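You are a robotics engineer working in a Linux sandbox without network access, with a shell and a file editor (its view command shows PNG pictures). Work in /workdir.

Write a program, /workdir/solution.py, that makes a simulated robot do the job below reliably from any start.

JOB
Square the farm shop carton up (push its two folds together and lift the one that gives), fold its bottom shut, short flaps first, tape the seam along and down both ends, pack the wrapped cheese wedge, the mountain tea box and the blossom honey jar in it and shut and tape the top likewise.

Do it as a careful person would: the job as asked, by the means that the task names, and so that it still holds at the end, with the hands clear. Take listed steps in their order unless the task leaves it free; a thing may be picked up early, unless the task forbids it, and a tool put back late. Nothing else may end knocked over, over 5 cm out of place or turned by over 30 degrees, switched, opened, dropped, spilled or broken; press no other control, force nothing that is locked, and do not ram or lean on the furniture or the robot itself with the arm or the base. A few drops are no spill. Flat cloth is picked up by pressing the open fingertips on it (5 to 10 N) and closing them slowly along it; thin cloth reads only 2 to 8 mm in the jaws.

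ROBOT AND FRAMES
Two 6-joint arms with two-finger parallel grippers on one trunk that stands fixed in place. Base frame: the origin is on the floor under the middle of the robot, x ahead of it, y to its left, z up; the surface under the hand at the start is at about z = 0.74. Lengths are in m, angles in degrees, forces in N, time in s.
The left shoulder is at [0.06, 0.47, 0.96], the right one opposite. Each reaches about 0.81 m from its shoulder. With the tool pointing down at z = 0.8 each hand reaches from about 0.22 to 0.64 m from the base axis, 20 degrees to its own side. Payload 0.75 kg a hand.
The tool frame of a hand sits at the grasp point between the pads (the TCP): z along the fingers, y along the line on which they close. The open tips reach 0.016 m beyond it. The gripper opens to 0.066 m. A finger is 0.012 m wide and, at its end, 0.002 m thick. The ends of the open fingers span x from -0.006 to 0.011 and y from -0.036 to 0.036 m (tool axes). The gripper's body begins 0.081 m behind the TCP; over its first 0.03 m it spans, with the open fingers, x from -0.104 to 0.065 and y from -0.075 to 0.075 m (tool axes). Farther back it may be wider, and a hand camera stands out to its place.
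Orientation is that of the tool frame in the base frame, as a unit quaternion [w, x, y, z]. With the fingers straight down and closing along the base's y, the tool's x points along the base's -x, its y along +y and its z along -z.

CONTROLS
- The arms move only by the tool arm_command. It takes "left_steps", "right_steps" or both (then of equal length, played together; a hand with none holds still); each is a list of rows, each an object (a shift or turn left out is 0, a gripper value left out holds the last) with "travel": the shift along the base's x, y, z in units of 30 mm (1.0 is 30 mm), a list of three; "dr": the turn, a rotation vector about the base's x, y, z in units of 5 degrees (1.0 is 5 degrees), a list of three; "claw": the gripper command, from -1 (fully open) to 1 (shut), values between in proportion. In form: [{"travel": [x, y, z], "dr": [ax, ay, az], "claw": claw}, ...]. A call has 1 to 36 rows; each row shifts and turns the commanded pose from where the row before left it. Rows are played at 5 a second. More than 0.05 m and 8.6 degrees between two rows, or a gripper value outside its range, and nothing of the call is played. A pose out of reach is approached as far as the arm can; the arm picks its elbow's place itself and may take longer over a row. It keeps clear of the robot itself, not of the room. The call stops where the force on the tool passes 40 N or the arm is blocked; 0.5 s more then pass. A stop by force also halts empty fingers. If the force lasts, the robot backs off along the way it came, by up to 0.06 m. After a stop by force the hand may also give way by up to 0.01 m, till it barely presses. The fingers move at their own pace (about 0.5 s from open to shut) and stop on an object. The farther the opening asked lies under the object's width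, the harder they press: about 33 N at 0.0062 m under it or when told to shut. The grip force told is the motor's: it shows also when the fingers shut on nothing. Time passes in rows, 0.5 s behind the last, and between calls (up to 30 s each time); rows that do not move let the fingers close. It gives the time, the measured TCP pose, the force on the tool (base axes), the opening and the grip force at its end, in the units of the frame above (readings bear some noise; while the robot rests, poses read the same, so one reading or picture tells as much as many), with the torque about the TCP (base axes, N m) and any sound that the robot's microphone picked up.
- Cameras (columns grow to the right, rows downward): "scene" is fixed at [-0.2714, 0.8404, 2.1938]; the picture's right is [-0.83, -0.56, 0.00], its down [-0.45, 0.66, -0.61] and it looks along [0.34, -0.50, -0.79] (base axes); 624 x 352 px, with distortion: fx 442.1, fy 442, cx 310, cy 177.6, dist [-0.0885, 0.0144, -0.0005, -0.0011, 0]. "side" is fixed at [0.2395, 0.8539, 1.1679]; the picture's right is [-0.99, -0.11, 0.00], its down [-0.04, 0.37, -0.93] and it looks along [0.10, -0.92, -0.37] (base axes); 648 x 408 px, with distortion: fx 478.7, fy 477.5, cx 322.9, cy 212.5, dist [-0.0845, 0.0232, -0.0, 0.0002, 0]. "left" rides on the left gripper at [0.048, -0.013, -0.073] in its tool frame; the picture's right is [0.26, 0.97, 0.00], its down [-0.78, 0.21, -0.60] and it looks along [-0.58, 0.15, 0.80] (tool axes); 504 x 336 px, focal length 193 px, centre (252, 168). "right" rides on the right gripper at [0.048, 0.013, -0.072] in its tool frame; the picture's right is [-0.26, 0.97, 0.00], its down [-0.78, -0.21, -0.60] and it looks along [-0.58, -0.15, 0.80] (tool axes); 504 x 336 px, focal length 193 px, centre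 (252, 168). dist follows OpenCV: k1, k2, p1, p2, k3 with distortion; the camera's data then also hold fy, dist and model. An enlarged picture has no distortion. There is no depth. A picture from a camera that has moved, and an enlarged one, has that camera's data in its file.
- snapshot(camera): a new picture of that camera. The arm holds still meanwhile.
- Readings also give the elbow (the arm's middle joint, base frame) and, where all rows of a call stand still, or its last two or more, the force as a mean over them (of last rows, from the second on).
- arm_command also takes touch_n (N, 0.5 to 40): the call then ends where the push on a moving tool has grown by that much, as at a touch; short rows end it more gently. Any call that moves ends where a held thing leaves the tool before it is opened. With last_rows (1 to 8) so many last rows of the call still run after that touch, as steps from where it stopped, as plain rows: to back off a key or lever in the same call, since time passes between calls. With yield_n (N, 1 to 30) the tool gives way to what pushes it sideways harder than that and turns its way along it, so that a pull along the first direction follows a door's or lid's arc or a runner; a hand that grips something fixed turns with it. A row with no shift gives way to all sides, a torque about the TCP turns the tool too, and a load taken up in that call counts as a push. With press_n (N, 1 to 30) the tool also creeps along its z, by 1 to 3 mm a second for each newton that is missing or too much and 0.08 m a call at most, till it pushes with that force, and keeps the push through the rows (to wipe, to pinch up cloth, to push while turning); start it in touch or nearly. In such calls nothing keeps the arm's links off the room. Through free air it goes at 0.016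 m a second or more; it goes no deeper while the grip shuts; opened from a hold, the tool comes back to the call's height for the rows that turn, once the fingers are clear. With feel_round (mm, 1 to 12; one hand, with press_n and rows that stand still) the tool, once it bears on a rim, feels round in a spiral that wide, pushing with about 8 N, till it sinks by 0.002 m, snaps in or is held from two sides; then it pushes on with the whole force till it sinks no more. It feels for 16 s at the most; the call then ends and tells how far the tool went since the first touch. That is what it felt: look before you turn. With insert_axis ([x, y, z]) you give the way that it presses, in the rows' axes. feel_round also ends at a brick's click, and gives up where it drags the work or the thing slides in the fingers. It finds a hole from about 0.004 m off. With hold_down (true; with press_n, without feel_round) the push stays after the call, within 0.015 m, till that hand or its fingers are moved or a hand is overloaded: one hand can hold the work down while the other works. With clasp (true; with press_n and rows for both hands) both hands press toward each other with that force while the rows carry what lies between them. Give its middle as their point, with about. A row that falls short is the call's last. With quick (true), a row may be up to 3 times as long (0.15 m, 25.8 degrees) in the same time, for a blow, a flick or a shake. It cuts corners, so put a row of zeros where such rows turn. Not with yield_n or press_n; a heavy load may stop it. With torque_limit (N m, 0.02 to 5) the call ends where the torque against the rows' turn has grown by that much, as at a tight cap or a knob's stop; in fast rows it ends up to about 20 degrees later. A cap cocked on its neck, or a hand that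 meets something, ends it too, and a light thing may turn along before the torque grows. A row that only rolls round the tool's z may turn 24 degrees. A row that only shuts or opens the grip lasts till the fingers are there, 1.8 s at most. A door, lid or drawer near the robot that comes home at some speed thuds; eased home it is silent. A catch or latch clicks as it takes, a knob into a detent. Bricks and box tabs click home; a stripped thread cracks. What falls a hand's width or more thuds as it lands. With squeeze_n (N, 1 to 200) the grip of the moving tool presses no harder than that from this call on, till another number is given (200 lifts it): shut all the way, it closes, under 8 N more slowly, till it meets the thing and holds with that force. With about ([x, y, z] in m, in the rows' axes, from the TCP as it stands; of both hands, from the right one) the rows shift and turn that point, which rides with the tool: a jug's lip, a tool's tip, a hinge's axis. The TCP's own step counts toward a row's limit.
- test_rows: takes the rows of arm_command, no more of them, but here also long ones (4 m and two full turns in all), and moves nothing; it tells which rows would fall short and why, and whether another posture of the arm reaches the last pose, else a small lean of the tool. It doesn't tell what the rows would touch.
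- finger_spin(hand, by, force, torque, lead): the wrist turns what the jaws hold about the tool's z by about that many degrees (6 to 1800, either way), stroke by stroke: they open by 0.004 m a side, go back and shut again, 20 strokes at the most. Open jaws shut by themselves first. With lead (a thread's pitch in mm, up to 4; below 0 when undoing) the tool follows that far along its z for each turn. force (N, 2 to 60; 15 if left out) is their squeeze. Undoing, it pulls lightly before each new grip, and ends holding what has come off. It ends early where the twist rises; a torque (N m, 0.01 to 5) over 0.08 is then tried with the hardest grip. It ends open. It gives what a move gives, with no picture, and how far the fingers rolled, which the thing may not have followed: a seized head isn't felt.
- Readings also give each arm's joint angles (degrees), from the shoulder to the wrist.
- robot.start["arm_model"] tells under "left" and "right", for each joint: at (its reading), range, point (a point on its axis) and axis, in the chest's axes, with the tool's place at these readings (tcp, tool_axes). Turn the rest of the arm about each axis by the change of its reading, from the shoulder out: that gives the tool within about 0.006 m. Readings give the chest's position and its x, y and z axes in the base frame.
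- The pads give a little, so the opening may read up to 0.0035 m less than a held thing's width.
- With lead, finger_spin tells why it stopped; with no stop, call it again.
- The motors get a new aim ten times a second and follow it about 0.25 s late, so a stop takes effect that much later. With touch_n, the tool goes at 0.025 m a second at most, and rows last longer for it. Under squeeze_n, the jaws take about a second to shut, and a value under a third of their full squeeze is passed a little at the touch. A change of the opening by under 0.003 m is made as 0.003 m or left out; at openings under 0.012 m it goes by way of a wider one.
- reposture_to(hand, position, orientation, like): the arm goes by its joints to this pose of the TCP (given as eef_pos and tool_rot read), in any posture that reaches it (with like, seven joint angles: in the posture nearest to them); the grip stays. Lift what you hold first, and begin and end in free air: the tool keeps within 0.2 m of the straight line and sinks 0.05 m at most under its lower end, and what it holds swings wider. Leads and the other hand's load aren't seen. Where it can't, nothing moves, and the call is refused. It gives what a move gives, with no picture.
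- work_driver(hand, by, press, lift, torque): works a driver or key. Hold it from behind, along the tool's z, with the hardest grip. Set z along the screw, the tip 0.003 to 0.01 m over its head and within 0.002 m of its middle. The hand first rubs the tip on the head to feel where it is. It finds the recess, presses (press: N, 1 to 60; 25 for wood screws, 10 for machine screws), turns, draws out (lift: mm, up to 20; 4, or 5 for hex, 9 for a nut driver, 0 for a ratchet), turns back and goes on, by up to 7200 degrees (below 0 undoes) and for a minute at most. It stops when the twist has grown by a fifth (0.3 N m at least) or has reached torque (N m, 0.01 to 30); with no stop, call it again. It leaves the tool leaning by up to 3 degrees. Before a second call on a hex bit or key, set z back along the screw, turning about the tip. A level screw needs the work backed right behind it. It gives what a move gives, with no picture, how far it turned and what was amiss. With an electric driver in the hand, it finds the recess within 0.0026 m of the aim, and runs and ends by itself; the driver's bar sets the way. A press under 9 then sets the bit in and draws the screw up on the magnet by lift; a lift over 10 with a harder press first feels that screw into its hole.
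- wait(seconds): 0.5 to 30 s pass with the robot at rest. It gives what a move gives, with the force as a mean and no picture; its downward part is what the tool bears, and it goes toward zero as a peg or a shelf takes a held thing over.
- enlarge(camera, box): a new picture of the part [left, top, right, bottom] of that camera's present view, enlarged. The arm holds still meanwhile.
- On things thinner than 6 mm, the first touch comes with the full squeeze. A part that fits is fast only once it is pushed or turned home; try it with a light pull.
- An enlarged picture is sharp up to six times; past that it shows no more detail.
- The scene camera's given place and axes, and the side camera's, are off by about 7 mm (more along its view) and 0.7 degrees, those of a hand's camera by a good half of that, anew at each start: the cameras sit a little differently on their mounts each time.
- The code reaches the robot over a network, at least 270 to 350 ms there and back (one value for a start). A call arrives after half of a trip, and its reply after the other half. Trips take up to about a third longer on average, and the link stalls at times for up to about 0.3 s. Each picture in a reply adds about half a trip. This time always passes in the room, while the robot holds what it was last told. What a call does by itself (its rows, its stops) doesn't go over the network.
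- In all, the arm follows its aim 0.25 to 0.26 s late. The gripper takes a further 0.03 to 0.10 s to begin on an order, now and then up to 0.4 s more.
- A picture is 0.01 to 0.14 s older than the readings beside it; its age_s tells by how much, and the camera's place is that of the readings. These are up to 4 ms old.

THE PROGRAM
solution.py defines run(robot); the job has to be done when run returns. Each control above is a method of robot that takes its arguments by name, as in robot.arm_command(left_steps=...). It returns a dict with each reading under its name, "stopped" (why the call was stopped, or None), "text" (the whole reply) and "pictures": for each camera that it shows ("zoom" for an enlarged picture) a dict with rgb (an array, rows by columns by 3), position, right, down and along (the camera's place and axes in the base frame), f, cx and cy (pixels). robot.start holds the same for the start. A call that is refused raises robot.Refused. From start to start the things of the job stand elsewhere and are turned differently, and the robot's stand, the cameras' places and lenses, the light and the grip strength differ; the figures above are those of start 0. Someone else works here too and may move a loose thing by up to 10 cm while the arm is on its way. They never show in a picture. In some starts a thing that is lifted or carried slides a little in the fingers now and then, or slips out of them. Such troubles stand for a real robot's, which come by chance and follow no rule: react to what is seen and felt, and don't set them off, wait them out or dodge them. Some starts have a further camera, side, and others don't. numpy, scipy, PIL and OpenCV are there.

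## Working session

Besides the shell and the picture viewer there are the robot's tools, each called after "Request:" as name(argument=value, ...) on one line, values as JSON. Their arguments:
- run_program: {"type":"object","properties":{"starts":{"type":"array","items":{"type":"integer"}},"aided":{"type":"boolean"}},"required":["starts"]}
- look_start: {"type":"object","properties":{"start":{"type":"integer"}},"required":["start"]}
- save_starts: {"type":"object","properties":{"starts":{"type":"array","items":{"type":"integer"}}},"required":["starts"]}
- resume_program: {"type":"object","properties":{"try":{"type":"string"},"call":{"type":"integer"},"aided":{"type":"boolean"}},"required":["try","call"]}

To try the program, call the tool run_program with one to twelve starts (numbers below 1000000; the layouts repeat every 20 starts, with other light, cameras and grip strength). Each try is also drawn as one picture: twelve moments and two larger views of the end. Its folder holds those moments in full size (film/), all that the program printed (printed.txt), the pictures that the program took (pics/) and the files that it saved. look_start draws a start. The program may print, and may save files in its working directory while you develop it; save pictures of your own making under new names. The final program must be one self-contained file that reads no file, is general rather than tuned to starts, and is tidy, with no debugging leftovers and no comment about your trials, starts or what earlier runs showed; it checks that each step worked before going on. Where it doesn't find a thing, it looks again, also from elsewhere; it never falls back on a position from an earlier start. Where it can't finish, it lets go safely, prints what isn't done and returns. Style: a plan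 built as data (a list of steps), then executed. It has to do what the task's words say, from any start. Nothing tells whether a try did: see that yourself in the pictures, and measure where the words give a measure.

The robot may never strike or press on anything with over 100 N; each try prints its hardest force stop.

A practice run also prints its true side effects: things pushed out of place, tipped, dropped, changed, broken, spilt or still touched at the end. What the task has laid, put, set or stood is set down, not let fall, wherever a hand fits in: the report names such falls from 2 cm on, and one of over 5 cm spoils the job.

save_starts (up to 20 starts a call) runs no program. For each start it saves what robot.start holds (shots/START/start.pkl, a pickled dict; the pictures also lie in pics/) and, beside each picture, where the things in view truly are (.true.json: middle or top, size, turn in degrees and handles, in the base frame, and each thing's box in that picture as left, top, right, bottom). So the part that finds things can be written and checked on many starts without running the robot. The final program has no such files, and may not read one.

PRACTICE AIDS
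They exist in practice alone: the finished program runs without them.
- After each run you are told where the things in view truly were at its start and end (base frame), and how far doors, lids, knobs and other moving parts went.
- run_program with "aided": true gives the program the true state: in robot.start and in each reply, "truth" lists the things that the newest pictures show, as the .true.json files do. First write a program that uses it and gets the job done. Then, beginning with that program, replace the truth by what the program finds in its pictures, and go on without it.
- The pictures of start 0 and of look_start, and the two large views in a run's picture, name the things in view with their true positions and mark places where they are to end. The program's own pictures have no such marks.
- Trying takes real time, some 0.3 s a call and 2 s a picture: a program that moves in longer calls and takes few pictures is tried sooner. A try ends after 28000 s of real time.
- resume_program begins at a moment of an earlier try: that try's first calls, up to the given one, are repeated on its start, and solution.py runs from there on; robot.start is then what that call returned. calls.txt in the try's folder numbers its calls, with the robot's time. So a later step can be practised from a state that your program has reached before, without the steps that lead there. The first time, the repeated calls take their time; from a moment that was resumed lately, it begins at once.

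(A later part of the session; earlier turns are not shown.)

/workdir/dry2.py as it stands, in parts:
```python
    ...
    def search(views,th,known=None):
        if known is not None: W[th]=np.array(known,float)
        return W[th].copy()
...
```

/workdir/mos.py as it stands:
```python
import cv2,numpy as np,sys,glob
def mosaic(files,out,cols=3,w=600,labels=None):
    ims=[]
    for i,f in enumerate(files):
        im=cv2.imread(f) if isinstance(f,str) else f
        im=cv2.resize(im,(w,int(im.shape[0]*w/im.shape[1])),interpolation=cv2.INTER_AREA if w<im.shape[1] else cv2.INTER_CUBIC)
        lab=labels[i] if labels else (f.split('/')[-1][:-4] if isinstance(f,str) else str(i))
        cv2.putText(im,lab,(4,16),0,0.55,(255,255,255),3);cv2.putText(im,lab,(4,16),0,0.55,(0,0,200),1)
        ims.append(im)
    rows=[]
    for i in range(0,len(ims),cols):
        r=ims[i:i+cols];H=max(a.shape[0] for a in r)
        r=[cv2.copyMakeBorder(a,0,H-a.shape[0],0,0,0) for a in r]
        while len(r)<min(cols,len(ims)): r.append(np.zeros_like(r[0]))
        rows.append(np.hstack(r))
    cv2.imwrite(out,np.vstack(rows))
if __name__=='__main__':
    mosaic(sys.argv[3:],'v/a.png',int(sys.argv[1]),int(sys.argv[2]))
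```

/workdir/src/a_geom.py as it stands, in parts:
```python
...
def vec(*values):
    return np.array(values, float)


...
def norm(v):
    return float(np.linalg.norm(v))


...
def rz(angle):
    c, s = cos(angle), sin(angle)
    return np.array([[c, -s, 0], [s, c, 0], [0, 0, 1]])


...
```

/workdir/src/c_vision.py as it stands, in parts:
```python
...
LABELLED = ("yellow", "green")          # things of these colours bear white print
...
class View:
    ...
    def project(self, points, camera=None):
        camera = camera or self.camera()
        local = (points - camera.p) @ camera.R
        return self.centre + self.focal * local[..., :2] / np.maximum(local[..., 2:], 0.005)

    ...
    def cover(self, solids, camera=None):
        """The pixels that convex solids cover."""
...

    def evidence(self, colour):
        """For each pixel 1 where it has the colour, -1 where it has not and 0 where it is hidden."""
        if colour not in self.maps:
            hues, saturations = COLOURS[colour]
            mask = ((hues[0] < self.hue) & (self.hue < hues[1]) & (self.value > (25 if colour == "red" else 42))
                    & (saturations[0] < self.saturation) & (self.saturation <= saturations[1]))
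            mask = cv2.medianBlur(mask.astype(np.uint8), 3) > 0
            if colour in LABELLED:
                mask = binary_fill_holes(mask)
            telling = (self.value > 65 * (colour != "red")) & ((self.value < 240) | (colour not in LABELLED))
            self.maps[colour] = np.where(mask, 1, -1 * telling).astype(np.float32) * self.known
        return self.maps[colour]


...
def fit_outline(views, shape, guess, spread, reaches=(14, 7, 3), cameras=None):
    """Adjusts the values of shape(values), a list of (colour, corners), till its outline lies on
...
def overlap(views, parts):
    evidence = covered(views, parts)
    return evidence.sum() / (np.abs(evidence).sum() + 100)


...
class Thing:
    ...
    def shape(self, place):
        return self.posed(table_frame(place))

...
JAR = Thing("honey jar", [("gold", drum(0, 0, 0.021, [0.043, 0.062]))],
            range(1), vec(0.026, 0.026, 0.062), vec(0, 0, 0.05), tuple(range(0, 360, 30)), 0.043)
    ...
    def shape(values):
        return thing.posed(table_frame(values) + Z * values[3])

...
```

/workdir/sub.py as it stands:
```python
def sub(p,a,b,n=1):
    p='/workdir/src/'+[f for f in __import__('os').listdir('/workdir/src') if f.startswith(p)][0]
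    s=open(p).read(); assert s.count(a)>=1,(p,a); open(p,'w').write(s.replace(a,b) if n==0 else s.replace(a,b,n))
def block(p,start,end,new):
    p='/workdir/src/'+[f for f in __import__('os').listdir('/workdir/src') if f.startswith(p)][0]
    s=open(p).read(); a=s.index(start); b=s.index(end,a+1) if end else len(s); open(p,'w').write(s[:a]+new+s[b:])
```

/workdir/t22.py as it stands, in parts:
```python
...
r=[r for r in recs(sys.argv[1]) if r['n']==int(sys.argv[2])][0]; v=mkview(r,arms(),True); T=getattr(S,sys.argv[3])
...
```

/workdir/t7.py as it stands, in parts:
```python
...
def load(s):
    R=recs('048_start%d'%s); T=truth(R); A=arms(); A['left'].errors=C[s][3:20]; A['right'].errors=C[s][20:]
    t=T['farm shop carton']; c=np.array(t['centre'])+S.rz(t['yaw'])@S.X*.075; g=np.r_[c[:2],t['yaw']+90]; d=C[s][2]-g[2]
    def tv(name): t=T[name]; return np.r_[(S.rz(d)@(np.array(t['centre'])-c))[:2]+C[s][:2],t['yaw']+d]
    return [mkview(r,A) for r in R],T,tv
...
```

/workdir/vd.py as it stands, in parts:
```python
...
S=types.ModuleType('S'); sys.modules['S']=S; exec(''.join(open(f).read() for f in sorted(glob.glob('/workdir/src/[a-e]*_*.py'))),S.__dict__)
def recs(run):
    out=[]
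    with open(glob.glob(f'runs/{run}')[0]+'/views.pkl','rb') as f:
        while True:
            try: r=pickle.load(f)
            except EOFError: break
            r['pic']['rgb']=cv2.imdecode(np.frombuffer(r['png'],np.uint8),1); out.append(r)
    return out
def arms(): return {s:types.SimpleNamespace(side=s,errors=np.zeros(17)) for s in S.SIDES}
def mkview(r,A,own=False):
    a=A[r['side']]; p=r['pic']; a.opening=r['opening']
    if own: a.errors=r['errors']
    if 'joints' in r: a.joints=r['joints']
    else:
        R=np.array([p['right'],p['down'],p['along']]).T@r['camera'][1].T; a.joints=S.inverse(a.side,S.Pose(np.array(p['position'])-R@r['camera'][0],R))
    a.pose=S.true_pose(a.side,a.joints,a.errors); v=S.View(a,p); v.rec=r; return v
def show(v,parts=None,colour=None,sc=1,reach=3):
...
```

Request:
run_program(starts=[4,6,7,9,11,12], aided=true)

```text
start 4: the program ran to its end; ended at 1101 s after 378 calls; force stops 0; side effects: none; picture: runs/085_start4/film.png
truly, at the start (base frame, m): farm shop carton middle [0.299, -0.181, 0.742], turned -84.0 degrees; wrapped cheese wedge middle [0.395, 0.15, 0.76], turned 57.0 degrees; farm shop carton inside top [0.254, -0.186, 0.818], turned -84.0 degrees; mountain tea box middle [0.557, -0.071, 0.76], turned -159.0 degrees; blossom honey jar middle [0.281, 0.178, 0.771], turned -70.0 degrees; farm shop carton back wall middle [0.316, -0.33, 0.751], turned to 178.0 degrees (shut 90.0, open 0.0); farm shop carton back top flap middle [0.404, -0.32, 0.751], turned to 0.0 degrees (shut 90.0, open 0.0); farm shop carton left wall middle [0.295, -0.147, 0.748], turned to 2.0 degrees (shut 90.0, open 0.0); farm shop carton front top flap middle [0.387, -0.171, 0.742], turned to 0.0 degrees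 (shut 90.0, open 0.0); farm shop carton left top flap middle [0.379, -0.137, 0.748], turned to 0.0 degrees (shut 90.0, open 0.0); farm shop carton right wall middle [0.32, -0.365, 0.744], turned to 2.0 degrees (shut 90.0, open 0.0); farm shop carton right top flap middle [0.404, -0.356, 0.744], turned to -0.0 degrees (shut 90.0, open 0.0); farm shop carton back bottom flap middle [0.227, -0.34, 0.751], turned to 0.0 degrees (shut 90.0, open 0.0); farm shop carton left bottom flap middle [0.21, -0.156, 0.748], turned to 0.0 degrees (shut 90.0, open 0.0); farm shop carton front bottom flap middle [0.21, -0.191, 0.742], turned to 0.0 degrees (shut 90.0, open 0.0); farm shop carton right bottom flap middle [0.235, -0.375, 0.744], turned to -0.0 degrees (shut 90.0, open 0.0)
truly, at the end (base frame, m): farm shop carton middle [0.299, -0.181, 0.742], turned -84.0 degrees; wrapped cheese wedge middle [0.58, 0.257, 0.76], turned -1.0 degrees; farm shop carton inside top [0.254, -0.186, 0.818], turned -84.0 degrees; mountain tea box middle [0.557, -0.071, 0.76], turned -159.0 degrees; blossom honey jar middle [0.281, 0.178, 0.771], turned -70.0 degrees; farm shop carton left wall middle [0.295, -0.147, 0.748], turned to 2.0 degrees (shut 90.0, open 0.0); farm shop carton left top flap middle [0.379, -0.137, 0.748], turned to 0.0 degrees (shut 90.0, open 0.0); farm shop carton front top flap middle [0.387, -0.171, 0.742], turned to 0.0 degrees (shut 90.0, open 0.0); farm shop carton left bottom flap middle [0.21, -0.156, 0.748], turned to 0.0 degrees (shut 90.0, open 0.0); farm shop carton back wall middle [0.316, -0.33, 0.751], turned to 178.0 degrees (shut 90.0, open 0.0); farm shop carton front bottom flap middle [0.21, -0.191, 0.742], turned to 0.0 degrees (shut 90.0,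 open 0.0); farm shop carton back top flap middle [0.404, -0.32, 0.751], turned to 0.0 degrees (shut 90.0, open 0.0); farm shop carton back bottom flap middle [0.227, -0.34, 0.751], turned to 0.0 degrees (shut 90.0, open 0.0); farm shop carton right wall middle [0.32, -0.365, 0.744], turned to 2.0 degrees (shut 90.0, open 0.0); farm shop carton right top flap middle [0.404, -0.356, 0.744], turned to -0.0 degrees (shut 90.0, open 0.0)
truly, parts that move: farm shop carton back wall turns from 90 (shut) to 0 (open) degrees: 178 at the start, 178 to 178 on the way, 178 at the end; farm shop carton back top flap turns from 90 (shut) to 0 (open) degrees: 0 at the start, 0 to 0 on the way, 0 at the end; farm shop carton left wall turns from 90 (shut) to 0 (open) degrees: 2 at the start, 2 to 2 on the way, 2 at the end; farm shop carton front top flap turns from 90 (shut) to 0 (open) degrees: 0 at the start, 0 to 0 on the way, 0 at the end; farm shop carton left top flap turns from 90 (shut) to 0 (open) degrees: 0 at the start, 0 to 0 on the way, 0 at the end; farm shop carton right wall turns from 90 (shut) to 0 (open) degrees: 2 at the start, 2 to 2 on the way, 2 at the end; farm shop carton right top flap turns from 90 (shut) to 0 (open) degrees: -0 at the start, -0 to -0 on the way, -0 at the end; farm shop carton back bottom flap turns from 90 (shut) to 0 (open) degrees: 0 at the start, 0 to 0 on the way, 0 at the end
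Could not set the goods aside: the goods could not be set aside.
Could not set the goods aside: the goods could not be set aside.
Could not set the goods aside: the goods could not be set aside.
Not done: set the goods aside; slide the flat carton between the arms; square the carton up; stand it bottom up; fold the bottom's short flaps; turn the seam toward the robot; fold the bottom's long flaps; take the tape gun; tape the bottom's far end; tape the bottom's seam and near end; put the tape gun back; check the tape gun's place; check the bottom's tape; turn the carton upright; spread the top's long flaps; pack the cheese wedge; pack the tea box; pack the honey jar; fold the top's short flaps; fold the top's long flaps; take the tape gun; tape the top's far end; tape the top's seam and near end; put the tape gun back; check the tape gun's place; check the top's tape.
calls 378

start 6: the program ran to its end; ended at 2036 s after 873 calls; force stops 0; side effects: none; picture: runs/085_start6/film.png
truly, at the start (base frame, m): farm shop carton middle [0.48, -0.076, 0.742], turned -110.0 degrees; wrapped cheese wedge middle [0.348, 0.385, 0.76], turned 157.0 degrees; farm shop carton inside top [0.439, -0.061, 0.818], turned -110.0 degrees; mountain tea box middle [0.502, 0.229, 0.76], turned 86.0 degrees; blossom honey jar middle [0.304, 0.189, 0.771], turned 35.0 degrees; farm shop carton front bottom flap middle [0.397, -0.046, 0.742], turned to 0.0 degrees (shut 90.0, open 0.0); farm shop carton left bottom flap middle [0.413, -0.014, 0.748], turned to 0.0 degrees (shut 90.0, open 0.0); farm shop carton back bottom flap middle [0.346, -0.187, 0.751], turned to 0.0 degrees (shut 90.0, open 0.0); farm shop carton left wall middle [0.492, -0.043,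 0.748], turned to 2.0 degrees (shut 90.0, open 0.0); farm shop carton right bottom flap middle [0.338, -0.221, 0.744], turned to -0.0 degrees (shut 90.0, open 0.0); farm shop carton back wall middle [0.429, -0.217, 0.751], turned to 178.0 degrees (shut 90.0, open 0.0); farm shop carton right wall middle [0.417, -0.25, 0.744], turned to 2.0 degrees (shut 90.0, open 0.0); farm shop carton left top flap middle [0.572, -0.072, 0.748], turned to 0.0 degrees (shut 90.0, open 0.0); farm shop carton front top flap middle [0.564, -0.106, 0.742], turned to 0.0 degrees (shut 90.0, open 0.0); farm shop carton back top flap middle [0.513, -0.247, 0.751], turned to 0.0 degrees (shut 90.0, open 0.0); red tape gun middle [0.346, -0.431, 0.769], turned 15.0 degrees
truly, at the end (base frame, m): farm shop carton middle [0.28, -0.047, 0.866], turned -20.0 degrees; wrapped cheese wedge middle [0.584, 0.253, 0.76], turned 89.0 degrees; farm shop carton inside top [0.306, 0.026, 0.911], turned -20.0 degrees; mountain tea box middle [0.258, 0.248, 0.76], turned 89.0 degrees; blossom honey jar middle [0.587, 0.116, 0.771], turned 36.0 degrees; farm shop carton back bottom flap middle [0.313, 0.064, 0.917], turned to 90.4 degrees (shut 90.0, open 0.0); farm shop carton left bottom flap middle [0.234, 0.053, 0.91], turned to 94.4 degrees (shut 90.0, open 0.0); farm shop carton right bottom flap middle [0.372, 0.001, 0.912], turned to 91.9 degrees (shut 90.0, open 0.0); farm shop carton front bottom flap middle [0.293, -0.011, 0.917], turned to 90.4 degrees (shut 90.0, open 0.0); farm shop carton back wall middle [0.326, 0.1, 0.866], turned to 87.7 degrees (shut 90.0, open 0.0); farm shop carton left wall middle [0.197, 0.064, 0.866], turned to 92.3 degrees (shut 90.0, open 0.0); farm shop carton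 right wall middle [0.408, -0.011, 0.866], turned to 92.3 degrees (shut 90.0, open 0.0); farm shop carton back top flap middle [0.325, 0.099, 0.778], turned to 1.9 degrees (shut 90.0, open 0.0); farm shop carton left top flap middle [0.197, 0.064, 0.782], turned to -0.0 degrees (shut 90.0, open 0.0); farm shop carton right top flap middle [0.408, -0.011, 0.782], turned to 0.0 degrees (shut 90.0, open 0.0); farm shop carton front top flap middle [0.28, -0.047, 0.778], turned to -0.7 degrees (shut 90.0, open 0.0)
truly, parts that move: farm shop carton front bottom flap turns from 90 (shut) to 0 (open) degrees: 0 at the start, -1.1 to 90.4 on the way, 90.4 at the end; farm shop carton left bottom flap turns from 90 (shut) to 0 (open) degrees: 0 at the start, 0 to 154.4 on the way, 94.4 at the end; farm shop carton back bottom flap turns from 90 (shut) to 0 (open) degrees: 0 at the start, 0 to 90.5 on the way, 90.4 at the end; farm shop carton left wall turns from 90 (shut) to 0 (open) degrees: 2 at the start, 2 to 135 on the way, 92.3 at the end; farm shop carton right bottom flap turns from 90 (shut) to 0 (open) degrees: -0 at the start, -0 to 152.1 on the way, 91.9 at the end; farm shop carton back wall turns from 90 (shut) to 0 (open) degrees: 178 at the start, 45 to 178 on the way, 87.7 at the end; farm shop carton right wall turns from 90 (shut) to 0 (open) degrees: 2 at the start, 2 to 135 on the way, 92.3 at the end; farm shop carton left top flap turns from 90 (shut) to 0 (open) degrees: 0 at the start, 0 to 0 on the way, -0 at the end
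Could not tape the bottom's far end: the roller would not stay on the carton.
Could not tape the bottom's seam and near end: a move leads out of the arms' reach.
Could not tape the bottom's far end: the tape would not stick.
Could not tape the bottom's seam and near end: a move leads out of the arms' reach.
Could not tape the bottom's seam and near end: a move leads out of the arms' reach.
Not done: tape the bottom's seam and near end; put the tape gun back; check the tape gun's place; check the bottom's tape; turn the carton upright; spread the top's long flaps; pack the cheese wedge; pack the tea box; pack the honey jar; fold the top's short flaps; fold the top's long flaps; take the tape gun; tape the top's far end; tape the top's seam and near end; put the tape gun back; check the tape gun's place; check the top's tape.
calls 873

start 7: the program ran to its end; ended at 807 s after 243 calls; force stops 0; side effects: none; picture: runs/085_start7/film.png
truly, at the start (base frame, m): farm shop carton middle [0.375, -0.125, 0.742], turned -90.0 degrees; wrapped cheese wedge middle [0.433, 0.128, 0.76], turned 156.0 degrees; farm shop carton inside top [0.33, -0.125, 0.818], turned -90.0 degrees; mountain tea box middle [0.33, 0.269, 0.76], turned 179.0 degrees; blossom honey jar middle [0.332, 0.026, 0.771], turned 93.0 degrees; farm shop carton left bottom flap middle [0.29, -0.09, 0.748], turned to 0.0 degrees (shut 90.0, open 0.0); farm shop carton front bottom flap middle [0.286, -0.125, 0.742], turned to 0.0 degrees (shut 90.0, open 0.0); farm shop carton left wall middle [0.375, -0.09, 0.748], turned to 2.0 degrees (shut 90.0, open 0.0); farm shop carton back bottom flap middle [0.286, -0.275, 0.751], turned to 0.0 degrees (shut 90.0, open 0.0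); farm shop carton back wall middle [0.375, -0.275, 0.751], turned to 178.0 degrees (shut 90.0, open 0.0); farm shop carton right bottom flap middle [0.29, -0.31, 0.744], turned to -0.0 degrees (shut 90.0, open 0.0); farm shop carton right wall middle [0.375, -0.31, 0.744], turned to 2.0 degrees (shut 90.0, open 0.0); farm shop carton left top flap middle [0.46, -0.09, 0.748], turned to 0.0 degrees (shut 90.0, open 0.0); farm shop carton front top flap middle [0.464, -0.125, 0.742], turned to 0.0 degrees (shut 90.0, open 0.0); farm shop carton back top flap middle [0.464, -0.275, 0.751], turned to 0.0 degrees (shut 90.0, open 0.0); farm shop carton right top flap middle [0.46, -0.31, 0.744], turned to -0.0 degrees (shut 90.0, open 0.0)
truly, at the end (base frame, m): farm shop carton middle [0.375, -0.125, 0.742], turned -90.0 degrees; wrapped cheese wedge middle [0.57, 0.27, 0.76], turned 1.0 degrees; farm shop carton inside top [0.33, -0.125, 0.818], turned -90.0 degrees; mountain tea box middle [0.573, 0.174, 0.76], turned -179.0 degrees; blossom honey jar middle [0.332, 0.026, 0.771], turned 93.0 degrees; farm shop carton back bottom flap middle [0.286, -0.275, 0.751], turned to 0.0 degrees (shut 90.0, open 0.0); farm shop carton back wall middle [0.375, -0.275, 0.751], turned to 178.0 degrees (shut 90.0, open 0.0); farm shop carton left bottom flap middle [0.29, -0.09, 0.748], turned to 0.0 degrees (shut 90.0, open 0.0); farm shop carton front bottom flap middle [0.286, -0.125, 0.742], turned to 0.0 degrees (shut 90.0, open 0.0); farm shop carton left wall middle [0.375, -0.09, 0.748], turned to 2.0 degrees (shut 90.0, open 0.0); farm shop carton right bottom flap middle [0.29, -0.31, 0.744], turned to -0.0 degrees (shut 90.0, open 0.0); farm shop carton right wall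 middle [0.375, -0.31, 0.744], turned to 2.0 degrees (shut 90.0, open 0.0); farm shop carton back top flap middle [0.464, -0.275, 0.751], turned to 0.0 degrees (shut 90.0, open 0.0); farm shop carton left top flap middle [0.46, -0.09, 0.748], turned to 0.0 degrees (shut 90.0, open 0.0); farm shop carton front top flap middle [0.464, -0.125, 0.742], turned to 0.0 degrees (shut 90.0, open 0.0); farm shop carton right top flap middle [0.46, -0.31, 0.744], turned to -0.0 degrees (shut 90.0, open 0.0)
truly, parts that move: farm shop carton left bottom flap turns from 90 (shut) to 0 (open) degrees: 0 at the start, 0 to 0 on the way, 0 at the end; farm shop carton front bottom flap turns from 90 (shut) to 0 (open) degrees: 0 at the start, 0 to 0 on the way, 0 at the end; farm shop carton left wall turns from 90 (shut) to 0 (open) degrees: 2 at the start, 2 to 2 on the way, 2 at the end; farm shop carton back bottom flap turns from 90 (shut) to 0 (open) degrees: 0 at the start, 0 to 0 on the way, 0 at the end; farm shop carton back wall turns from 90 (shut) to 0 (open) degrees: 178 at the start, 178 to 178 on the way, 178 at the end; farm shop carton right bottom flap turns from 90 (shut) to 0 (open) degrees: -0 at the start, -0 to -0 on the way, -0 at the end; farm shop carton right wall turns from 90 (shut) to 0 (open) degrees: 2 at the start, 2 to 2 on the way, 2 at the end; farm shop carton left top flap turns from 90 (shut) to 0 (open) degrees: 0 at the start, 0 to 0 on the way, 0 at the end
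Could not set the goods aside: the goods could not be set aside.
Could not set the goods aside: the goods could not be set aside.
Could not set the goods aside: the goods could not be set aside.
Not done: set the goods aside; slide the flat carton between the arms; square the carton up; stand it bottom up; fold the bottom's short flaps; turn the seam toward the robot; fold the bottom's long flaps; take the tape gun; tape the bottom's far end; tape the bottom's seam and near end; put the tape gun back; check the tape gun's place; check the bottom's tape; turn the carton upright; spread the top's long flaps; pack the cheese wedge; pack the tea box; pack the honey jar; fold the top's short flaps; fold the top's long flaps; take the tape gun; tape the top's far end; tape the top's seam and near end; put the tape gun back; check the tape gun's place; check the top's tape.
calls 243

start 9: the program ran to its end; ended at 1965 s after 834 calls; force stops 0; side effects: none; picture: runs/085_start9/film.png
truly, at the start (base frame, m): farm shop carton middle [0.325, -0.175, 0.742], turned -90.0 degrees; wrapped cheese wedge middle [0.387, 0.155, 0.76], turned 7.0 degrees; farm shop carton inside top [0.28, -0.175, 0.818], turned -90.0 degrees; mountain tea box middle [0.395, 0.008, 0.76], turned 12.0 degrees; blossom honey jar middle [0.53, 0.058, 0.771], turned -175.0 degrees; farm shop carton back top flap middle [0.414, -0.325, 0.751], turned to 0.0 degrees (shut 90.0, open 0.0); farm shop carton back wall middle [0.325, -0.325, 0.751], turned to 178.0 degrees (shut 90.0, open 0.0); leaflet middle [0.679, -0.25, 0.873], turned -90.0 degrees; farm shop carton front top flap middle [0.414, -0.175, 0.742], turned to 0.0 degrees (shut 90.0, open 0.0); farm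 shop carton left top flap middle [0.41, -0.14, 0.748], turned to 0.0 degrees (shut 90.0, open 0.0); farm shop carton left wall middle [0.325, -0.14, 0.748], turned to 2.0 degrees (shut 90.0, open 0.0); farm shop carton back bottom flap middle [0.236, -0.325, 0.751], turned to 0.0 degrees (shut 90.0, open 0.0); red tape gun middle [0.344, -0.586, 0.769], turned 10.0 degrees; farm shop carton left bottom flap middle [0.24, -0.14, 0.748], turned to 0.0 degrees (shut 90.0, open 0.0); farm shop carton front bottom flap middle [0.236, -0.175, 0.742], turned to 0.0 degrees (shut 90.0, open 0.0)
truly, at the end (base frame, m): farm shop carton middle [0.337, -0.082, 0.792], turned 168.0 degrees; wrapped cheese wedge middle [0.412, -0.026, 0.767], turned -98.0 degrees; farm shop carton inside top [0.353, -0.007, 0.748], turned 168.0 degrees; mountain tea box middle [0.288, 0.005, 0.767], turned -98.0 degrees; blossom honey jar middle [0.351, -0.011, 0.775], turned 171.0 degrees; red tape gun middle [0.34, -0.585, 0.769], turned 8.0 degrees; farm shop carton front top flap middle [0.345, -0.045, 0.843], turned to 90.3 degrees (shut 90.0, open 0.0)
truly, parts that move: farm shop carton back top flap turns from 90 (shut) to 0 (open) degrees: 0 at the start, -67.9 to 90.4 on the way, 90.3 at the end; farm shop carton back wall turns from 90 (shut) to 0 (open) degrees: 178 at the start, 45 to 178 on the way, 87.6 at the end; farm shop carton front top flap turns from 90 (shut) to 0 (open) degrees: 0 at the start, -61.5 to 90.3 on the way, 90.3 at the end; farm shop carton left top flap turns from 90 (shut) to 0 (open) degrees: 0 at the start, 0 to 132 on the way, 90 at the end; farm shop carton left wall turns from 90 (shut) to 0 (open) degrees: 2 at the start, 2 to 135 on the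 way, 92.4 at the end; farm shop carton back bottom flap turns from 90 (shut) to 0 (open) degrees: 0 at the start, 0 to 90.5 on the way, 90 at the end; farm shop carton left bottom flap turns from 90 (shut) to 0 (open) degrees: 0 at the start, 0 to 156 on the way, 89.7 at the end; farm shop carton front bottom flap turns from 90 (shut) to 0 (open) degrees: 0 at the start, -1.1 to 90.4 on the way, 90 at the end
Could not tape the top's seam and near end: the tape would not stick.
The carton is packed and taped.
calls 834

start 11: the program ran to its end; ended at 1424 s after 534 calls; force stops 0; side effects: none; picture: runs/085_start11/film.png
truly, at the start (base frame, m): farm shop carton middle [0.333, -0.182, 0.742], turned -89.0 degrees; wrapped cheese wedge middle [0.319, 0.059, 0.76], turned 24.0 degrees; farm shop carton inside top [0.288, -0.182, 0.818], turned -89.0 degrees; mountain tea box middle [0.519, 0.161, 0.76], turned -149.0 degrees; blossom honey jar middle [0.445, 0.037, 0.771], turned 46.0 degrees; farm shop carton back top flap middle [0.423, -0.331, 0.751], turned to 0.0 degrees (shut 90.0, open 0.0); farm shop carton back wall middle [0.334, -0.332, 0.751], turned to 178.0 degrees (shut 90.0, open 0.0); farm shop carton back bottom flap middle [0.245, -0.333, 0.751], turned to 0.0 degrees (shut 90.0, open 0.0); farm shop carton front top flap middle [0.422, -0.181, 0.742], turned to 0.0 degrees (shut 90.0, open 0.0); farm shop carton left top flap middle [0.417, -0.146, 0.748], turned to 0.0 degrees (shut 90.0, open 0.0); farm shop carton left wall middle [0.332, -0.147, 0.748], turned to 2.0 degrees (shut 90.0, open 0.0); farm shop carton front bottom flap middle [0.244, -0.183, 0.742], turned to 0.0 degrees (shut 90.0, open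 0.0); farm shop carton left bottom flap middle [0.247, -0.147, 0.748], turned to 0.0 degrees (shut 90.0, open 0.0); leaflet middle [0.749, -0.212, 0.873], turned -107.0 degrees; red tape gun middle [0.574, -0.607, 0.769], turned 18.0 degrees
truly, at the end (base frame, m): farm shop carton middle [0.333, -0.182, 0.742], turned -89.0 degrees; wrapped cheese wedge middle [0.6, 0.275, 0.76], turned 150.0 degrees; farm shop carton inside top [0.288, -0.182, 0.818], turned -89.0 degrees; mountain tea box middle [0.581, 0.169, 0.76], turned 150.0 degrees; blossom honey jar middle [0.247, 0.218, 0.771], turned 41.0 degrees; farm shop carton left wall middle [0.332, -0.147, 0.748], turned to 2.0 degrees (shut 90.0, open 0.0); farm shop carton left bottom flap middle [0.247, -0.147, 0.748], turned to 0.0 degrees (shut 90.0, open 0.0); farm shop carton left top flap middle [0.417, -0.146, 0.748], turned to 0.0 degrees (shut 90.0, open 0.0); farm shop carton front bottom flap middle [0.244, -0.183, 0.742], turned to 0.0 degrees (shut 90.0, open 0.0); farm shop carton front top flap middle [0.422, -0.181, 0.742], turned to 0.0 degrees (shut 90.0, open 0.0); farm shop carton back wall middle [0.334, -0.332, 0.751], turned to 178.0 degrees (shut 90.0, open 0.0); farm shop carton back bottom flap middle [0.245, -0.333, 0.751], turned to 0.0 degrees (shut 90.0, open 0.0); farm shop carton back top flap middle [0.423, -0.331, 0.751], turned to 0.0 degrees (shut 90.0, open 0.0)
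truly, parts that move: farm shop carton back top flap turns from 90 (shut) to 0 (open) degrees: 0 at the start, 0 to 0 on the way, 0 at the end; farm shop carton back wall turns from 90 (shut) to 0 (open) degrees: 178 at the start, 178 to 178 on the way, 178 at the end; farm shop carton back bottom flap turns from 90 (shut) to 0 (open) degrees: 0 at the start, 0 to 0 on the way, 0 at the end; farm shop carton front top flap turns from 90 (shut) to 0 (open) degrees: 0 at the start, 0 to 0 on the way, 0 at the end; farm shop carton left top flap turns from 90 (shut) to 0 (open) degrees: 0 at the start, 0 to 0 on the way, 0 at the end; farm shop carton left wall turns from 90 (shut) to 0 (open) degrees: 2 at the start, 2 to 2 on the way, 2 at the end; farm shop carton front bottom flap turns from 90 (shut) to 0 (open) degrees: 0 at the start, 0 to 0 on the way, 0 at the end; farm shop carton left bottom flap turns from 90 (shut) to 0 (open) degrees: 0 at the start, 0 to 0 on the way, 0 at the end
Could not set the goods aside: the goods could not be set aside.
Could not set the goods aside: the goods could not be set aside.
Could not set the goods aside: the goods could not be set aside.
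Not done: set the goods aside; slide the flat carton between the arms; square the carton up; stand it bottom up; fold the bottom's short flaps; turn the seam toward the robot; fold the bottom's long flaps; take the tape gun; tape the bottom's far end; tape the bottom's seam and near end; put the tape gun back; check the tape gun's place; check the bottom's tape; turn the carton upright; spread the top's long flaps; pack the cheese wedge; pack the tea box; pack the honey jar; fold the top's short flaps; fold the top's long flaps; take the tape gun; tape the top's far end; tape the top's seam and near end; put the tape gun back; check the tape gun's place; check the top's tape.
calls 534

start 12: the program ran to its end; ended at 1053 s after 369 calls; force stops 0; side effects: none; picture: runs/085_start12/film.png
truly, at the start (base frame, m): farm shop carton middle [0.326, -0.155, 0.742], turned -70.0 degrees; wrapped cheese wedge middle [0.578, 0.137, 0.76], turned -60.0 degrees; farm shop carton inside top [0.284, -0.17, 0.818], turned -70.0 degrees; mountain tea box middle [0.461, 0.072, 0.76], turned -114.0 degrees; blossom honey jar middle [0.291, 0.072, 0.771], turned 18.0 degrees; farm shop carton left top flap middle [0.393, -0.092, 0.748], turned to 0.0 degrees (shut 90.0, open 0.0); farm shop carton back wall middle [0.377, -0.295, 0.751], turned to 178.0 degrees (shut 90.0, open 0.0); farm shop carton left wall middle [0.313, -0.122, 0.748], turned to 2.0 degrees (shut 90.0, open 0.0); farm shop carton back bottom flap middle [0.294, -0.326, 0.751], turned to 0.0 degrees (shut 90.0, open 0.0); farm shop carton back top flap middle [0.461, -0.264, 0.751], turned to 0.0 degrees (shut 90.0, open 0.0); farm shop carton right wall middle [0.39,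 -0.328, 0.744], turned to 2.0 degrees (shut 90.0, open 0.0); farm shop carton front bottom flap middle [0.242, -0.185, 0.742], turned to 0.0 degrees (shut 90.0, open 0.0); farm shop carton front top flap middle [0.409, -0.124, 0.742], turned to 0.0 degrees (shut 90.0, open 0.0); farm shop carton left bottom flap middle [0.234, -0.151, 0.748], turned to 0.0 degrees (shut 90.0, open 0.0); farm shop carton right bottom flap middle [0.31, -0.358, 0.744], turned to -0.0 degrees (shut 90.0, open 0.0); farm shop carton right top flap middle [0.469, -0.299, 0.744], turned to -0.0 degrees (shut 90.0, open 0.0)
truly, at the end (base frame, m): farm shop carton middle [0.326, -0.155, 0.742], turned -70.0 degrees; wrapped cheese wedge middle [0.578, 0.137, 0.76], turned -60.0 degrees; farm shop carton inside top [0.284, -0.17, 0.818], turned -70.0 degrees; mountain tea box middle [0.594, 0.275, 0.76], turned 180.0 degrees; blossom honey jar middle [0.291, 0.072, 0.771], turned 18.0 degrees; farm shop carton left wall middle [0.313, -0.122, 0.748], turned to 2.0 degrees (shut 90.0, open 0.0); farm shop carton left bottom flap middle [0.234, -0.151, 0.748], turned to 0.0 degrees (shut 90.0, open 0.0); farm shop carton back wall middle [0.377, -0.295, 0.751], turned to 178.0 degrees (shut 90.0, open 0.0); farm shop carton front bottom flap middle [0.242, -0.185, 0.742], turned to 0.0 degrees (shut 90.0, open 0.0); farm shop carton left top flap middle [0.393, -0.092, 0.748], turned to 0.0 degrees (shut 90.0, open 0.0); farm shop carton front top flap middle [0.409, -0.124, 0.742], turned to 0.0 degrees (shut 90.0, open 0.0); farm shop carton back bottom flap middle [0.294, -0.326, 0.751], turned to 0.0 degrees (shut 90.0, open 0.0); farm shop carton back top flap middle [0.461, -0.264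, 0.751], turned to 0.0 degrees (shut 90.0, open 0.0); farm shop carton right wall middle [0.39, -0.328, 0.744], turned to 2.0 degrees (shut 90.0, open 0.0); leaflet middle [0.628, -0.187, 0.873], turned -90.0 degrees; farm shop carton right bottom flap middle [0.31, -0.358, 0.744], turned to -0.0 degrees (shut 90.0, open 0.0)
truly, parts that move: farm shop carton left top flap turns from 90 (shut) to 0 (open) degrees: 0 at the start, 0 to 0 on the way, 0 at the end; farm shop carton back wall turns from 90 (shut) to 0 (open) degrees: 178 at the start, 178 to 178 on the way, 178 at the end; farm shop carton left wall turns from 90 (shut) to 0 (open) degrees: 2 at the start, 2 to 2 on the way, 2 at the end; farm shop carton back bottom flap turns from 90 (shut) to 0 (open) degrees: 0 at the start, 0 to 0 on the way, 0 at the end; farm shop carton back top flap turns from 90 (shut) to 0 (open) degrees: 0 at the start, 0 to 0 on the way, 0 at the end; farm shop carton right wall turns from 90 (shut) to 0 (open) degrees: 2 at the start, 2 to 2 on the way, 2 at the end; farm shop carton front bottom flap turns from 90 (shut) to 0 (open) degrees: 0 at the start, 0 to 0 on the way, 0 at the end; farm shop carton front top flap turns from 90 (shut) to 0 (open) degrees: 0 at the start, 0 to 0 on the way, 0 at the end
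Could not set the goods aside: the goods could not be set aside.
Could not set the goods aside: the goods could not be set aside.
Could not set the goods aside: the goods could not be set aside.
Not done: set the goods aside; slide the flat carton between the arms; square the carton up; stand it bottom up; fold the bottom's short flaps; turn the seam toward the robot; fold the bottom's long flaps; take the tape gun; tape the bottom's far end; tape the bottom's seam and near end; put the tape gun back; check the tape gun's place; check the bottom's tape; turn the carton upright; spread the top's long flaps; pack the cheese wedge; pack the tea box; pack the honey jar; fold the top's short flaps; fold the top's long flaps; take the tape gun; tape the top's far end; tape the top's seam and near end; put the tape gun back; check the tape gun's place; check the top's tape.
calls 369
```

```bash
cd /workdir; for s in 4 7 11 12; do echo "--- $s"; grep "search" runs/085_start$s/log.txt | sed 's/  */ /g' | cut -c1-130 | sed -n '1,11p'; done
```

```text
--- 4
 search c46 cheese wedge [ 0.395 0.15 57.597] true ([0.395, 0.15, 0.76], 57.0, 0)
 search c46 tea box None true ([0.557, -0.071, 0.76], -159.0, 0)
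 search c46 honey jar None true ([0.281, 0.178, 0.771], -70.0, 0)
 search c48 tea box [ 0.557 -0.069 22.532] true ([0.557, -0.071, 0.76], -159.0, 0)
 search c48 honey jar [ 0.282 0.178 -0.018] true ([0.281, 0.178, 0.771], -70.0, 0)
 search c50 cheese wedge [ 0.4 0.16 57.404] true ([0.395, 0.15, 0.76], 57.0, 0)
 search c52 cheese wedge [ 0.396 0.153 57.261] true ([0.395, 0.15, 0.76], 57.0, 0)
 search c63 cheese wedge [ 0.58 0.258 -0.691] true ([0.58, 0.257, 0.76], -1.0, 0)
 search c65 honey jar None true ([0.281, 0.178, 0.771], -70.0, 0)
 search c68 honey jar None true ([0.281, 0.178, 0.771], -70.0, 0)
 search c70 honey jar [0.281 0.179 0.304] true ([0.281, 0.178, 0.771], -70.0, 0)
--- 7
 search c49 cheese wedge [ 0.438 0.124 154.872] true ([0.433, 0.128, 0.76], 156.0, 0)
 search c49 tea box [ 0.337 0.265 -2.148] true ([0.33, 0.269, 0.76], 179.0, 0)
 search c49 honey jar [0.335 0.027 0.239] true ([0.332, 0.026, 0.771], 93.0, 0)
 search c51 cheese wedge [ 0.439 0.123 154.949] true ([0.433, 0.128, 0.76], 156.0, 0)
 search c53 cheese wedge [ 0.439 0.123 154.915] true ([0.433, 0.128, 0.76], 156.0, 0)
 search c65 cheese wedge [0.578 0.264 0.519] true ([0.57, 0.27, 0.76], 1.0, 0)
 search c68 tea box [ 0.338 0.265 -2.129] true ([0.33, 0.269, 0.76], 179.0, 0)
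 search c70 tea box [ 0.338 0.265 -2.09 ] true ([0.33, 0.269, 0.76], 179.0, 0)
 search c81 tea box [ 0.58 0.167 -0.201] true ([0.573, 0.174, 0.76], -179.0, 0)
 search c84 honey jar None true ([0.332, 0.026, 0.771], 93.0, 0)
 search c86 honey jar [0.336 0.027 0.067] true ([0.332, 0.026, 0.771], 93.0, 0)
--- 11
 search c46 cheese wedge [ 0.319 0.058 24.985] true ([0.319, 0.059, 0.76], 24.0, 0)
 search c46 tea box [ 0.517 0.161 30.891] true ([0.519, 0.161, 0.76], -149.0, 0)
 search c46 honey jar None true ([0.445, 0.037, 0.771], 46.0, 0)
 search c48 honey jar [0.439 0.042 0.346] true ([0.445, 0.037, 0.771], 46.0, 0)
 search c50 cheese wedge [ 0.318 0.057 24.598] true ([0.319, 0.059, 0.76], 24.0, 0)
 search c52 cheese wedge [ 0.317 0.057 24.68 ] true ([0.319, 0.059, 0.76], 24.0, 0)
 search c63 cheese wedge [ 0.599 0.273 150.026] true ([0.6, 0.275, 0.76], 150.0, 0)
 search c65 tea box [ 0.519 0.16 30.668] true ([0.519, 0.161, 0.76], -149.0, 0)
 search c67 tea box [ 0.519 0.16 30.646] true ([0.519, 0.161, 0.76], -149.0, 0)
 search c78 tea box [ 0.581 0.168 329.67 ] true ([0.581, 0.169, 0.76], 150.0, 0)
 search c80 honey jar None true ([0.445, 0.037, 0.771], 46.0, 0)
--- 12
 search c48 cheese wedge [ 0.584 0.14 -59.403] true ([0.578, 0.137, 0.76], -60.0, 0)
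 search c48 tea box [ 0.465 0.073 65.516] true ([0.461, 0.072, 0.76], -114.0, 0)
 search c48 honey jar [ 0.297 0.077 -0.242] true ([0.291, 0.072, 0.771], 18.0, 0)
 search c50 tea box [ 0.467 0.074 66.371] true ([0.461, 0.072, 0.76], -114.0, 0)
 search c52 tea box [ 0.467 0.074 66.365] true ([0.461, 0.072, 0.76], -114.0, 0)
 search c63 tea box [0.6 0.276 0.15 ] true ([0.594, 0.275, 0.76], 180.0, 0)
 search c65 honey jar [ 0.297 0.072 -0.713] true ([0.291, 0.072, 0.771], 18.0, 0)
 search c67 honey jar None true ([0.291, 0.072, 0.771], 18.0, 0)
 search c70 honey jar [ 0.297 0.077 -0.374] true ([0.291, 0.072, 0.771], 18.0, 0)
 search c73 honey jar [ 0.297 0.072 -0.004] true ([0.291, 0.072, 0.771], 18.0, 0)
 search c75 honey jar None true ([0.291, 0.072, 0.771], 18.0, 0)
```

```bash
cd /workdir; sed -n '/^def search/,/^def [a-z_]*(.*$/p' src/c_vision.py | head -40; cat t22.py; cat > t32.py <<'E'
from vd import *
A=arms(); ims=[]
for a in sys.argv[1:]:
    run,n=a.split(':'); r=[r for r in recs(run) if r['n']==int(n)][0]; v=mkview(r,A,True)
    t=[x for k,x in r['truth'].items() if k.endswith('honey jar')][0]; pl=np.r_[t['centre'][:2],0]
    f=S.fit_outline([v],S.JAR.shape,pl,(.03,.03,10)); print(a,f.values,'sup %.2f'%f.support,f.matched,f.in_sight,'ov %.2f'%S.overlap([v],S.JAR.shape(f.values)))
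    c=v.project(S.vec(*f.values[:2],.795)); m=v.cover([S.JAR.shape(f.values)[0][1]]); print('   hue',np.percentile(v.hue[m],[10,50,90]),'sat',np.percentile(v.saturation[m],[10,50,90]),'val',np.percentile(v.value[m],[10,50,90]))
    for col in (None,'gold'):
        im=show(v,S.JAR.shape(f.values),col,2); x,y=np.int32(c*2); im=cv2.copyMakeBorder(im,200,200,200,200,0)[y+40:y+360,x+40:x+360]; ims.append(im)
mosaic(ims,'v/a.png',4,320)
E
python3 t32.py 085_start4:65 085_start7:84 085_start11:80 085_start12:67
```

```text
def search(views, thing, known=None):
    """The place of a thing as the views show it, or None if its outline has too little support.
    Of yaws that look alike, it gives the one nearest to that of a known place."""
    def shape(values):
        return thing.posed(table_frame(values) + Z * values[3])

    def filled(fit):
        return overlap(views, [part for part in shape(fit.values) if part[0] == thing.parts[0][0]])

    guesses = likely_places(views, thing) + ([] if known is None else [known])
    fits = [fit_outline(views, shape, np.r_[place, 0], (0.05, 0.05, 30, 0.003), (20, 10, 5, 3)) for place in guesses]
    least = 0.55 if known is None else 0.35
    fits = [fit for fit in fits if fit.support > least and filled(fit) > 0.3 and abs(fit.values[3]) < 0.012]
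    if not fits:
        return None
    x, y, yaw, _ = max(fits, key=lambda fit: (3 * fit.matched - fit.in_sight).sum()).values
    near = 0 if known is None else known[2]
    return vec(x, y, near + wrap(yaw - near, thing.turns.stop - thing.turns.start))


def calibrate(rig, views, guess):
from vd import *
# t22.py RUN call THING : search with known = truth
r=[r for r in recs(sys.argv[1]) if r['n']==int(sys.argv[2])][0]; v=mkview(r,arms(),True); T=getattr(S,sys.argv[3])
t=[t for k,t in r['truth'].items() if k.endswith(T.name)][0]; pl=np.r_[t['centre'][:2],t['yaw']]
f=S.fit_outline([v],lambda x:T.posed(S.table_frame(x)+S.Z*x[3]),np.r_[pl,0],(.05,.05,30,.003),(20,10,5,3))
print(pl,f.values,f.support,f.matched,f.in_sight,S.overlap([v],T.shape(f.values)),S.search([v],T,pl))
m=v.cover([c for _,c in T.shape(f.values)]); print(np.percentile(v.hue[m],[5,25,50,75,95]),np.percentile(v.saturation[m],[5,25,50,75,95]),np.percentile(v.value[m],[5,25,50,75,95]))
mosaic([show(v,T.shape(f.values),T.parts[0][0])],'v/a.png',1,504)
085_start4:65 [0.282 0.178 0.09 ] sup 0.30 [10] [28] ov -0.58
   hue [40.319 59.276 74.511] sat [0.052 0.337 0.603] val [122.997 234.318 237.025]
085_start7:84 [ 0.337  0.022 -0.002] sup 0.28 [9] [27] ov -0.72
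   hue [22.3   32.488 44.257] sat [0.037 0.049 0.596] val [118.882 241.33  243.269]
085_start11:80 [0.444 0.038 0.021] sup 0.39 [12] [26] ov 0.22
   hue [39.336 43.086 54.255] sat [0.369 0.585 0.66 ] val [133.635 250.955 265.689]
085_start12:67 [ 0.297  0.072 -0.099] sup 0.57 [23] [35] ov -0.14
   hue [39.244 51.273 72.129] sat [0.136 0.506 0.67 ] val [101.835 246.836 256.776]
```

View /workdir/v/a.png

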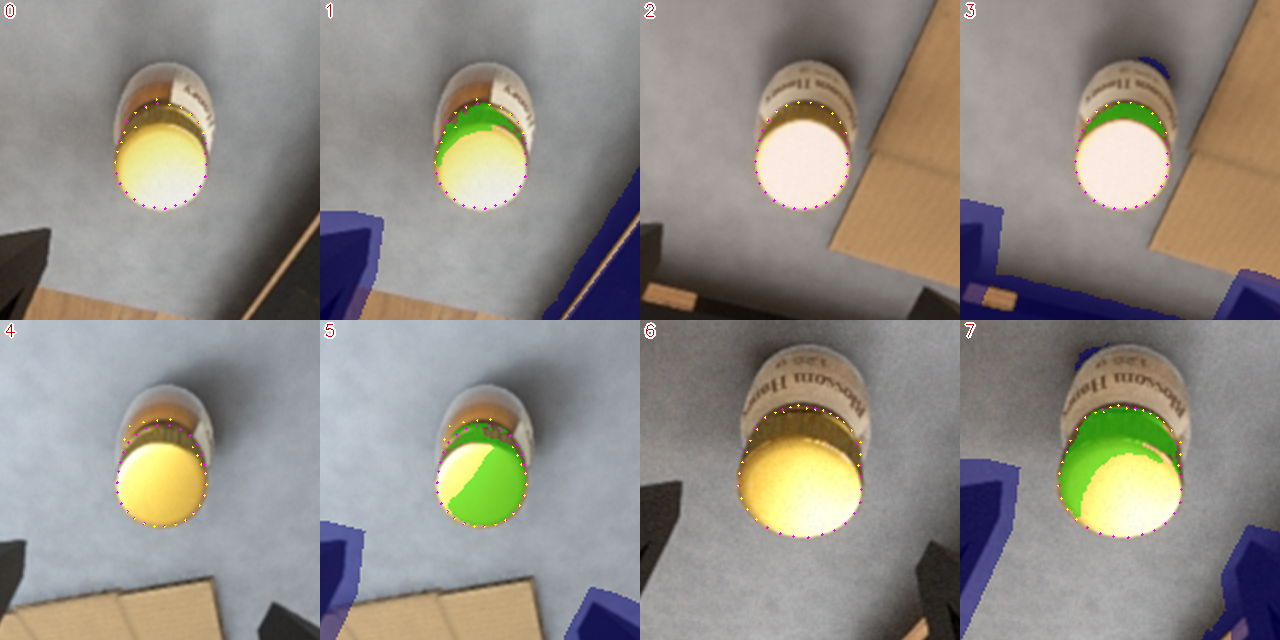

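```bash
cd /workdir; cat > t33.py <<'E'
# search over all stored views; t33.py THING [show]
from vd import *
import os
if not os.path.exists('/tmp/goodviews.pkl') or 'new' in sys.argv:
    D=[]; seen=set()
    for d in sorted(glob.glob('runs/0[4-9]*')+glob.glob('runs/1*'))[::-1]:
        if not os.path.exists(d+'/views.pkl'): continue
        try: R=recs(d[5:])
        except Exception: continue
        for r in R:
            if 'joints' not in r or 'errors' not in r or r.get('tag') not in (1,8,12,16,17,18,21,25) or r['opening']<.06: continue
            key=(d.split('_')[1],r['side'],tuple(np.round(r['joints']/4,0)))
            if key in seen: continue
            seen.add(key); r['run']=d[5:]; del r['pic']['rgb']; D.append(r)
    pickle.dump(D,open('/tmp/goodviews.pkl','wb'))
D=pickle.load(open('/tmp/goodviews.pkl','rb')); T=getattr(S,sys.argv[1]); A=arms(); bad=[]; E=[]; n=0
for r in D:
    t=[x for k,x in r['truth'].items() if k.endswith(T.name)]
    if not t or t[0]['centre'][2]>.773 or t[0].get('tilt',0)>3: continue
    t=t[0]; pl=np.r_[t['centre'][:2],t['yaw']]
    if T is S.GUN: pl[:2]+=(S.rz(pl[2])@[.0367,.0098,0])[:2]
    if r['tag'] in (16,17,18) and abs(pl[0]-.36)<.1 and abs(pl[1])<.08: continue
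    r['pic']['rgb']=cv2.imdecode(np.frombuffer(r['png'],np.uint8),1); v=mkview(r,A,True)
    m=v.cover([T.shape(pl)[0][1]]); px=v.project(T.shape(pl)[0][1])
    if m.sum()<60 or v.known[m].mean()<.8 or (px<0).any() or (px>(504,336)).any(): continue
    close=S.norm(v.tool.p-S.vec(*pl[:2],.77))<.19
    s=S.search([v],T,pl if close else None); n+=1
    e=None if s is None else S.norm((s-pl)[:2])
    if e is None or e>.018: bad.append((r['run'],r['n'],'close' if close else 'far',e and round(e,3),v,pl))
    else: E.append(e)
    del r['pic']['rgb']
print(n,'views; err',np.percentile(E,[50,90,100])*1e3,'bad',len(bad),[b[:4] for b in bad][:30])
if 'show' in sys.argv:
    ims=[]
    for run,k,_,_,v,pl in bad[:10]:
        v.rec['pic']['rgb']=cv2.imdecode(np.frombuffer(v.rec['png'],np.uint8),1)
        x,y=np.int32(v.project(S.vec(*pl[:2],.78))*2)
        for col in (None,T.parts[0][0]): ims.append(cv2.copyMakeBorder(show(v,None,col,2),200,200,200,200,0)[y+80:y+320,x+80:x+320])
    mosaic(ims,'v/a.png',6,200)
E
time python3 t33.py JAR new | cut -c1-1500
```

```text
151 views; err [ 5.97   8.583 11.708] bad 41 [('085_start9', 49, 'far', None), ('085_start9', 51, 'far', None), ('085_start9', 53, 'far', None), ('085_start9', 57, 'far', None), ('085_start7', 84, 'close', None), ('085_start7', 88, 'close', None), ('085_start7', 92, 'close', None), ('085_start6', 48, 'far', None), ('085_start4', 46, 'far', None), ('085_start4', 50, 'close', None), ('085_start4', 65, 'close', None), ('085_start4', 73, 'close', None), ('085_start4', 84, 'far', None), ('085_start4', 205, 'far', None), ('085_start4', 214, 'far', None), ('085_start4', 236, 'far', None), ('085_start12', 67, 'close', None), ('085_start12', 91, 'close', None), ('085_start12', 157, 'far', None), ('085_start12', 369, 'far', None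), ('085_start11', 80, 'close', None), ('085_start11', 99, 'close', None), ('085_start11', 105, 'far', None), ('085_start11', 111, 'close', None), ('085_start11', 117, 'far', None), ('085_start11', 123, 'close', None), ('085_start11', 218, 'far', None), ('085_start11', 326, 'far', None), ('084_start1', 49, 'far', None), ('084_start1', 79, 'close', None)]
real	0m27.491s
user	0m26.393s
sys	0m1.245s
```

```bash
cd /workdir; python3 - <<'E'
from sub import *
sub('c_','''            if colour in LABELLED:
                mask = binary_fill_holes(mask)
''','''            if colour == "gold":
                mask = self.with_glare(mask)
            if colour in LABELLED:
                mask = binary_fill_holes(mask)
''')
sub('c_','''    def evidence(self, colour):''','''    def with_glare(self, mask):
        """Adds the very bright patches that border on a mask, since bare metal mirrors the lamps."""
        bright = (self.value > max(205, 1.25 * np.median(self.value[self.known]))) & (self.hue > 33) | (self.value > 228)
        _, patches = cv2.connectedComponents(cv2.medianBlur((bright & ~mask).astype(np.uint8), 3))
        near = cv2.dilate(mask.astype(np.uint8), np.ones((5, 5))) > 0
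        sizes, borders = np.bincount(patches.ravel()), np.bincount(patches.ravel(), near.ravel())
        glare = (borders > np.sqrt(sizes))[patches] & (patches > 0)
        return cv2.morphologyEx((mask | glare).astype(np.uint8), cv2.MORPH_CLOSE, np.ones((3, 3))) > 0

    def evidence(self, colour):''')
E
python3 t33.py JAR show | cut -c1-1300
```

```text
151 views; err [ 5.835  8.446 11.766] bad 24 [('085_start9', 49, 'far', None), ('085_start9', 51, 'far', None), ('085_start9', 53, 'far', None), ('085_start9', 57, 'far', None), ('085_start7', 92, 'close', None), ('085_start4', 46, 'far', None), ('085_start4', 84, 'far', None), ('085_start4', 205, 'far', None), ('085_start4', 214, 'far', None), ('085_start4', 236, 'far', None), ('085_start11', 105, 'far', None), ('085_start11', 117, 'far', None), ('085_start11', 218, 'far', None), ('085_start11', 326, 'far', None), ('084_start1', 49, 'far', None), ('084_start1', 85, 'far', None), ('083_start2', 53, 'far', None), ('083_start14', 425, 'far', None), ('083_start14', 444, 'far', None), ('079_start10', 383, 'far', None), ('079_start10', 402, 'far', None), ('075_start8', 346, 'far', None), ('074_start8', 327, 'far', None), ('068_start8', 63, 'far', 0.022)]
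```

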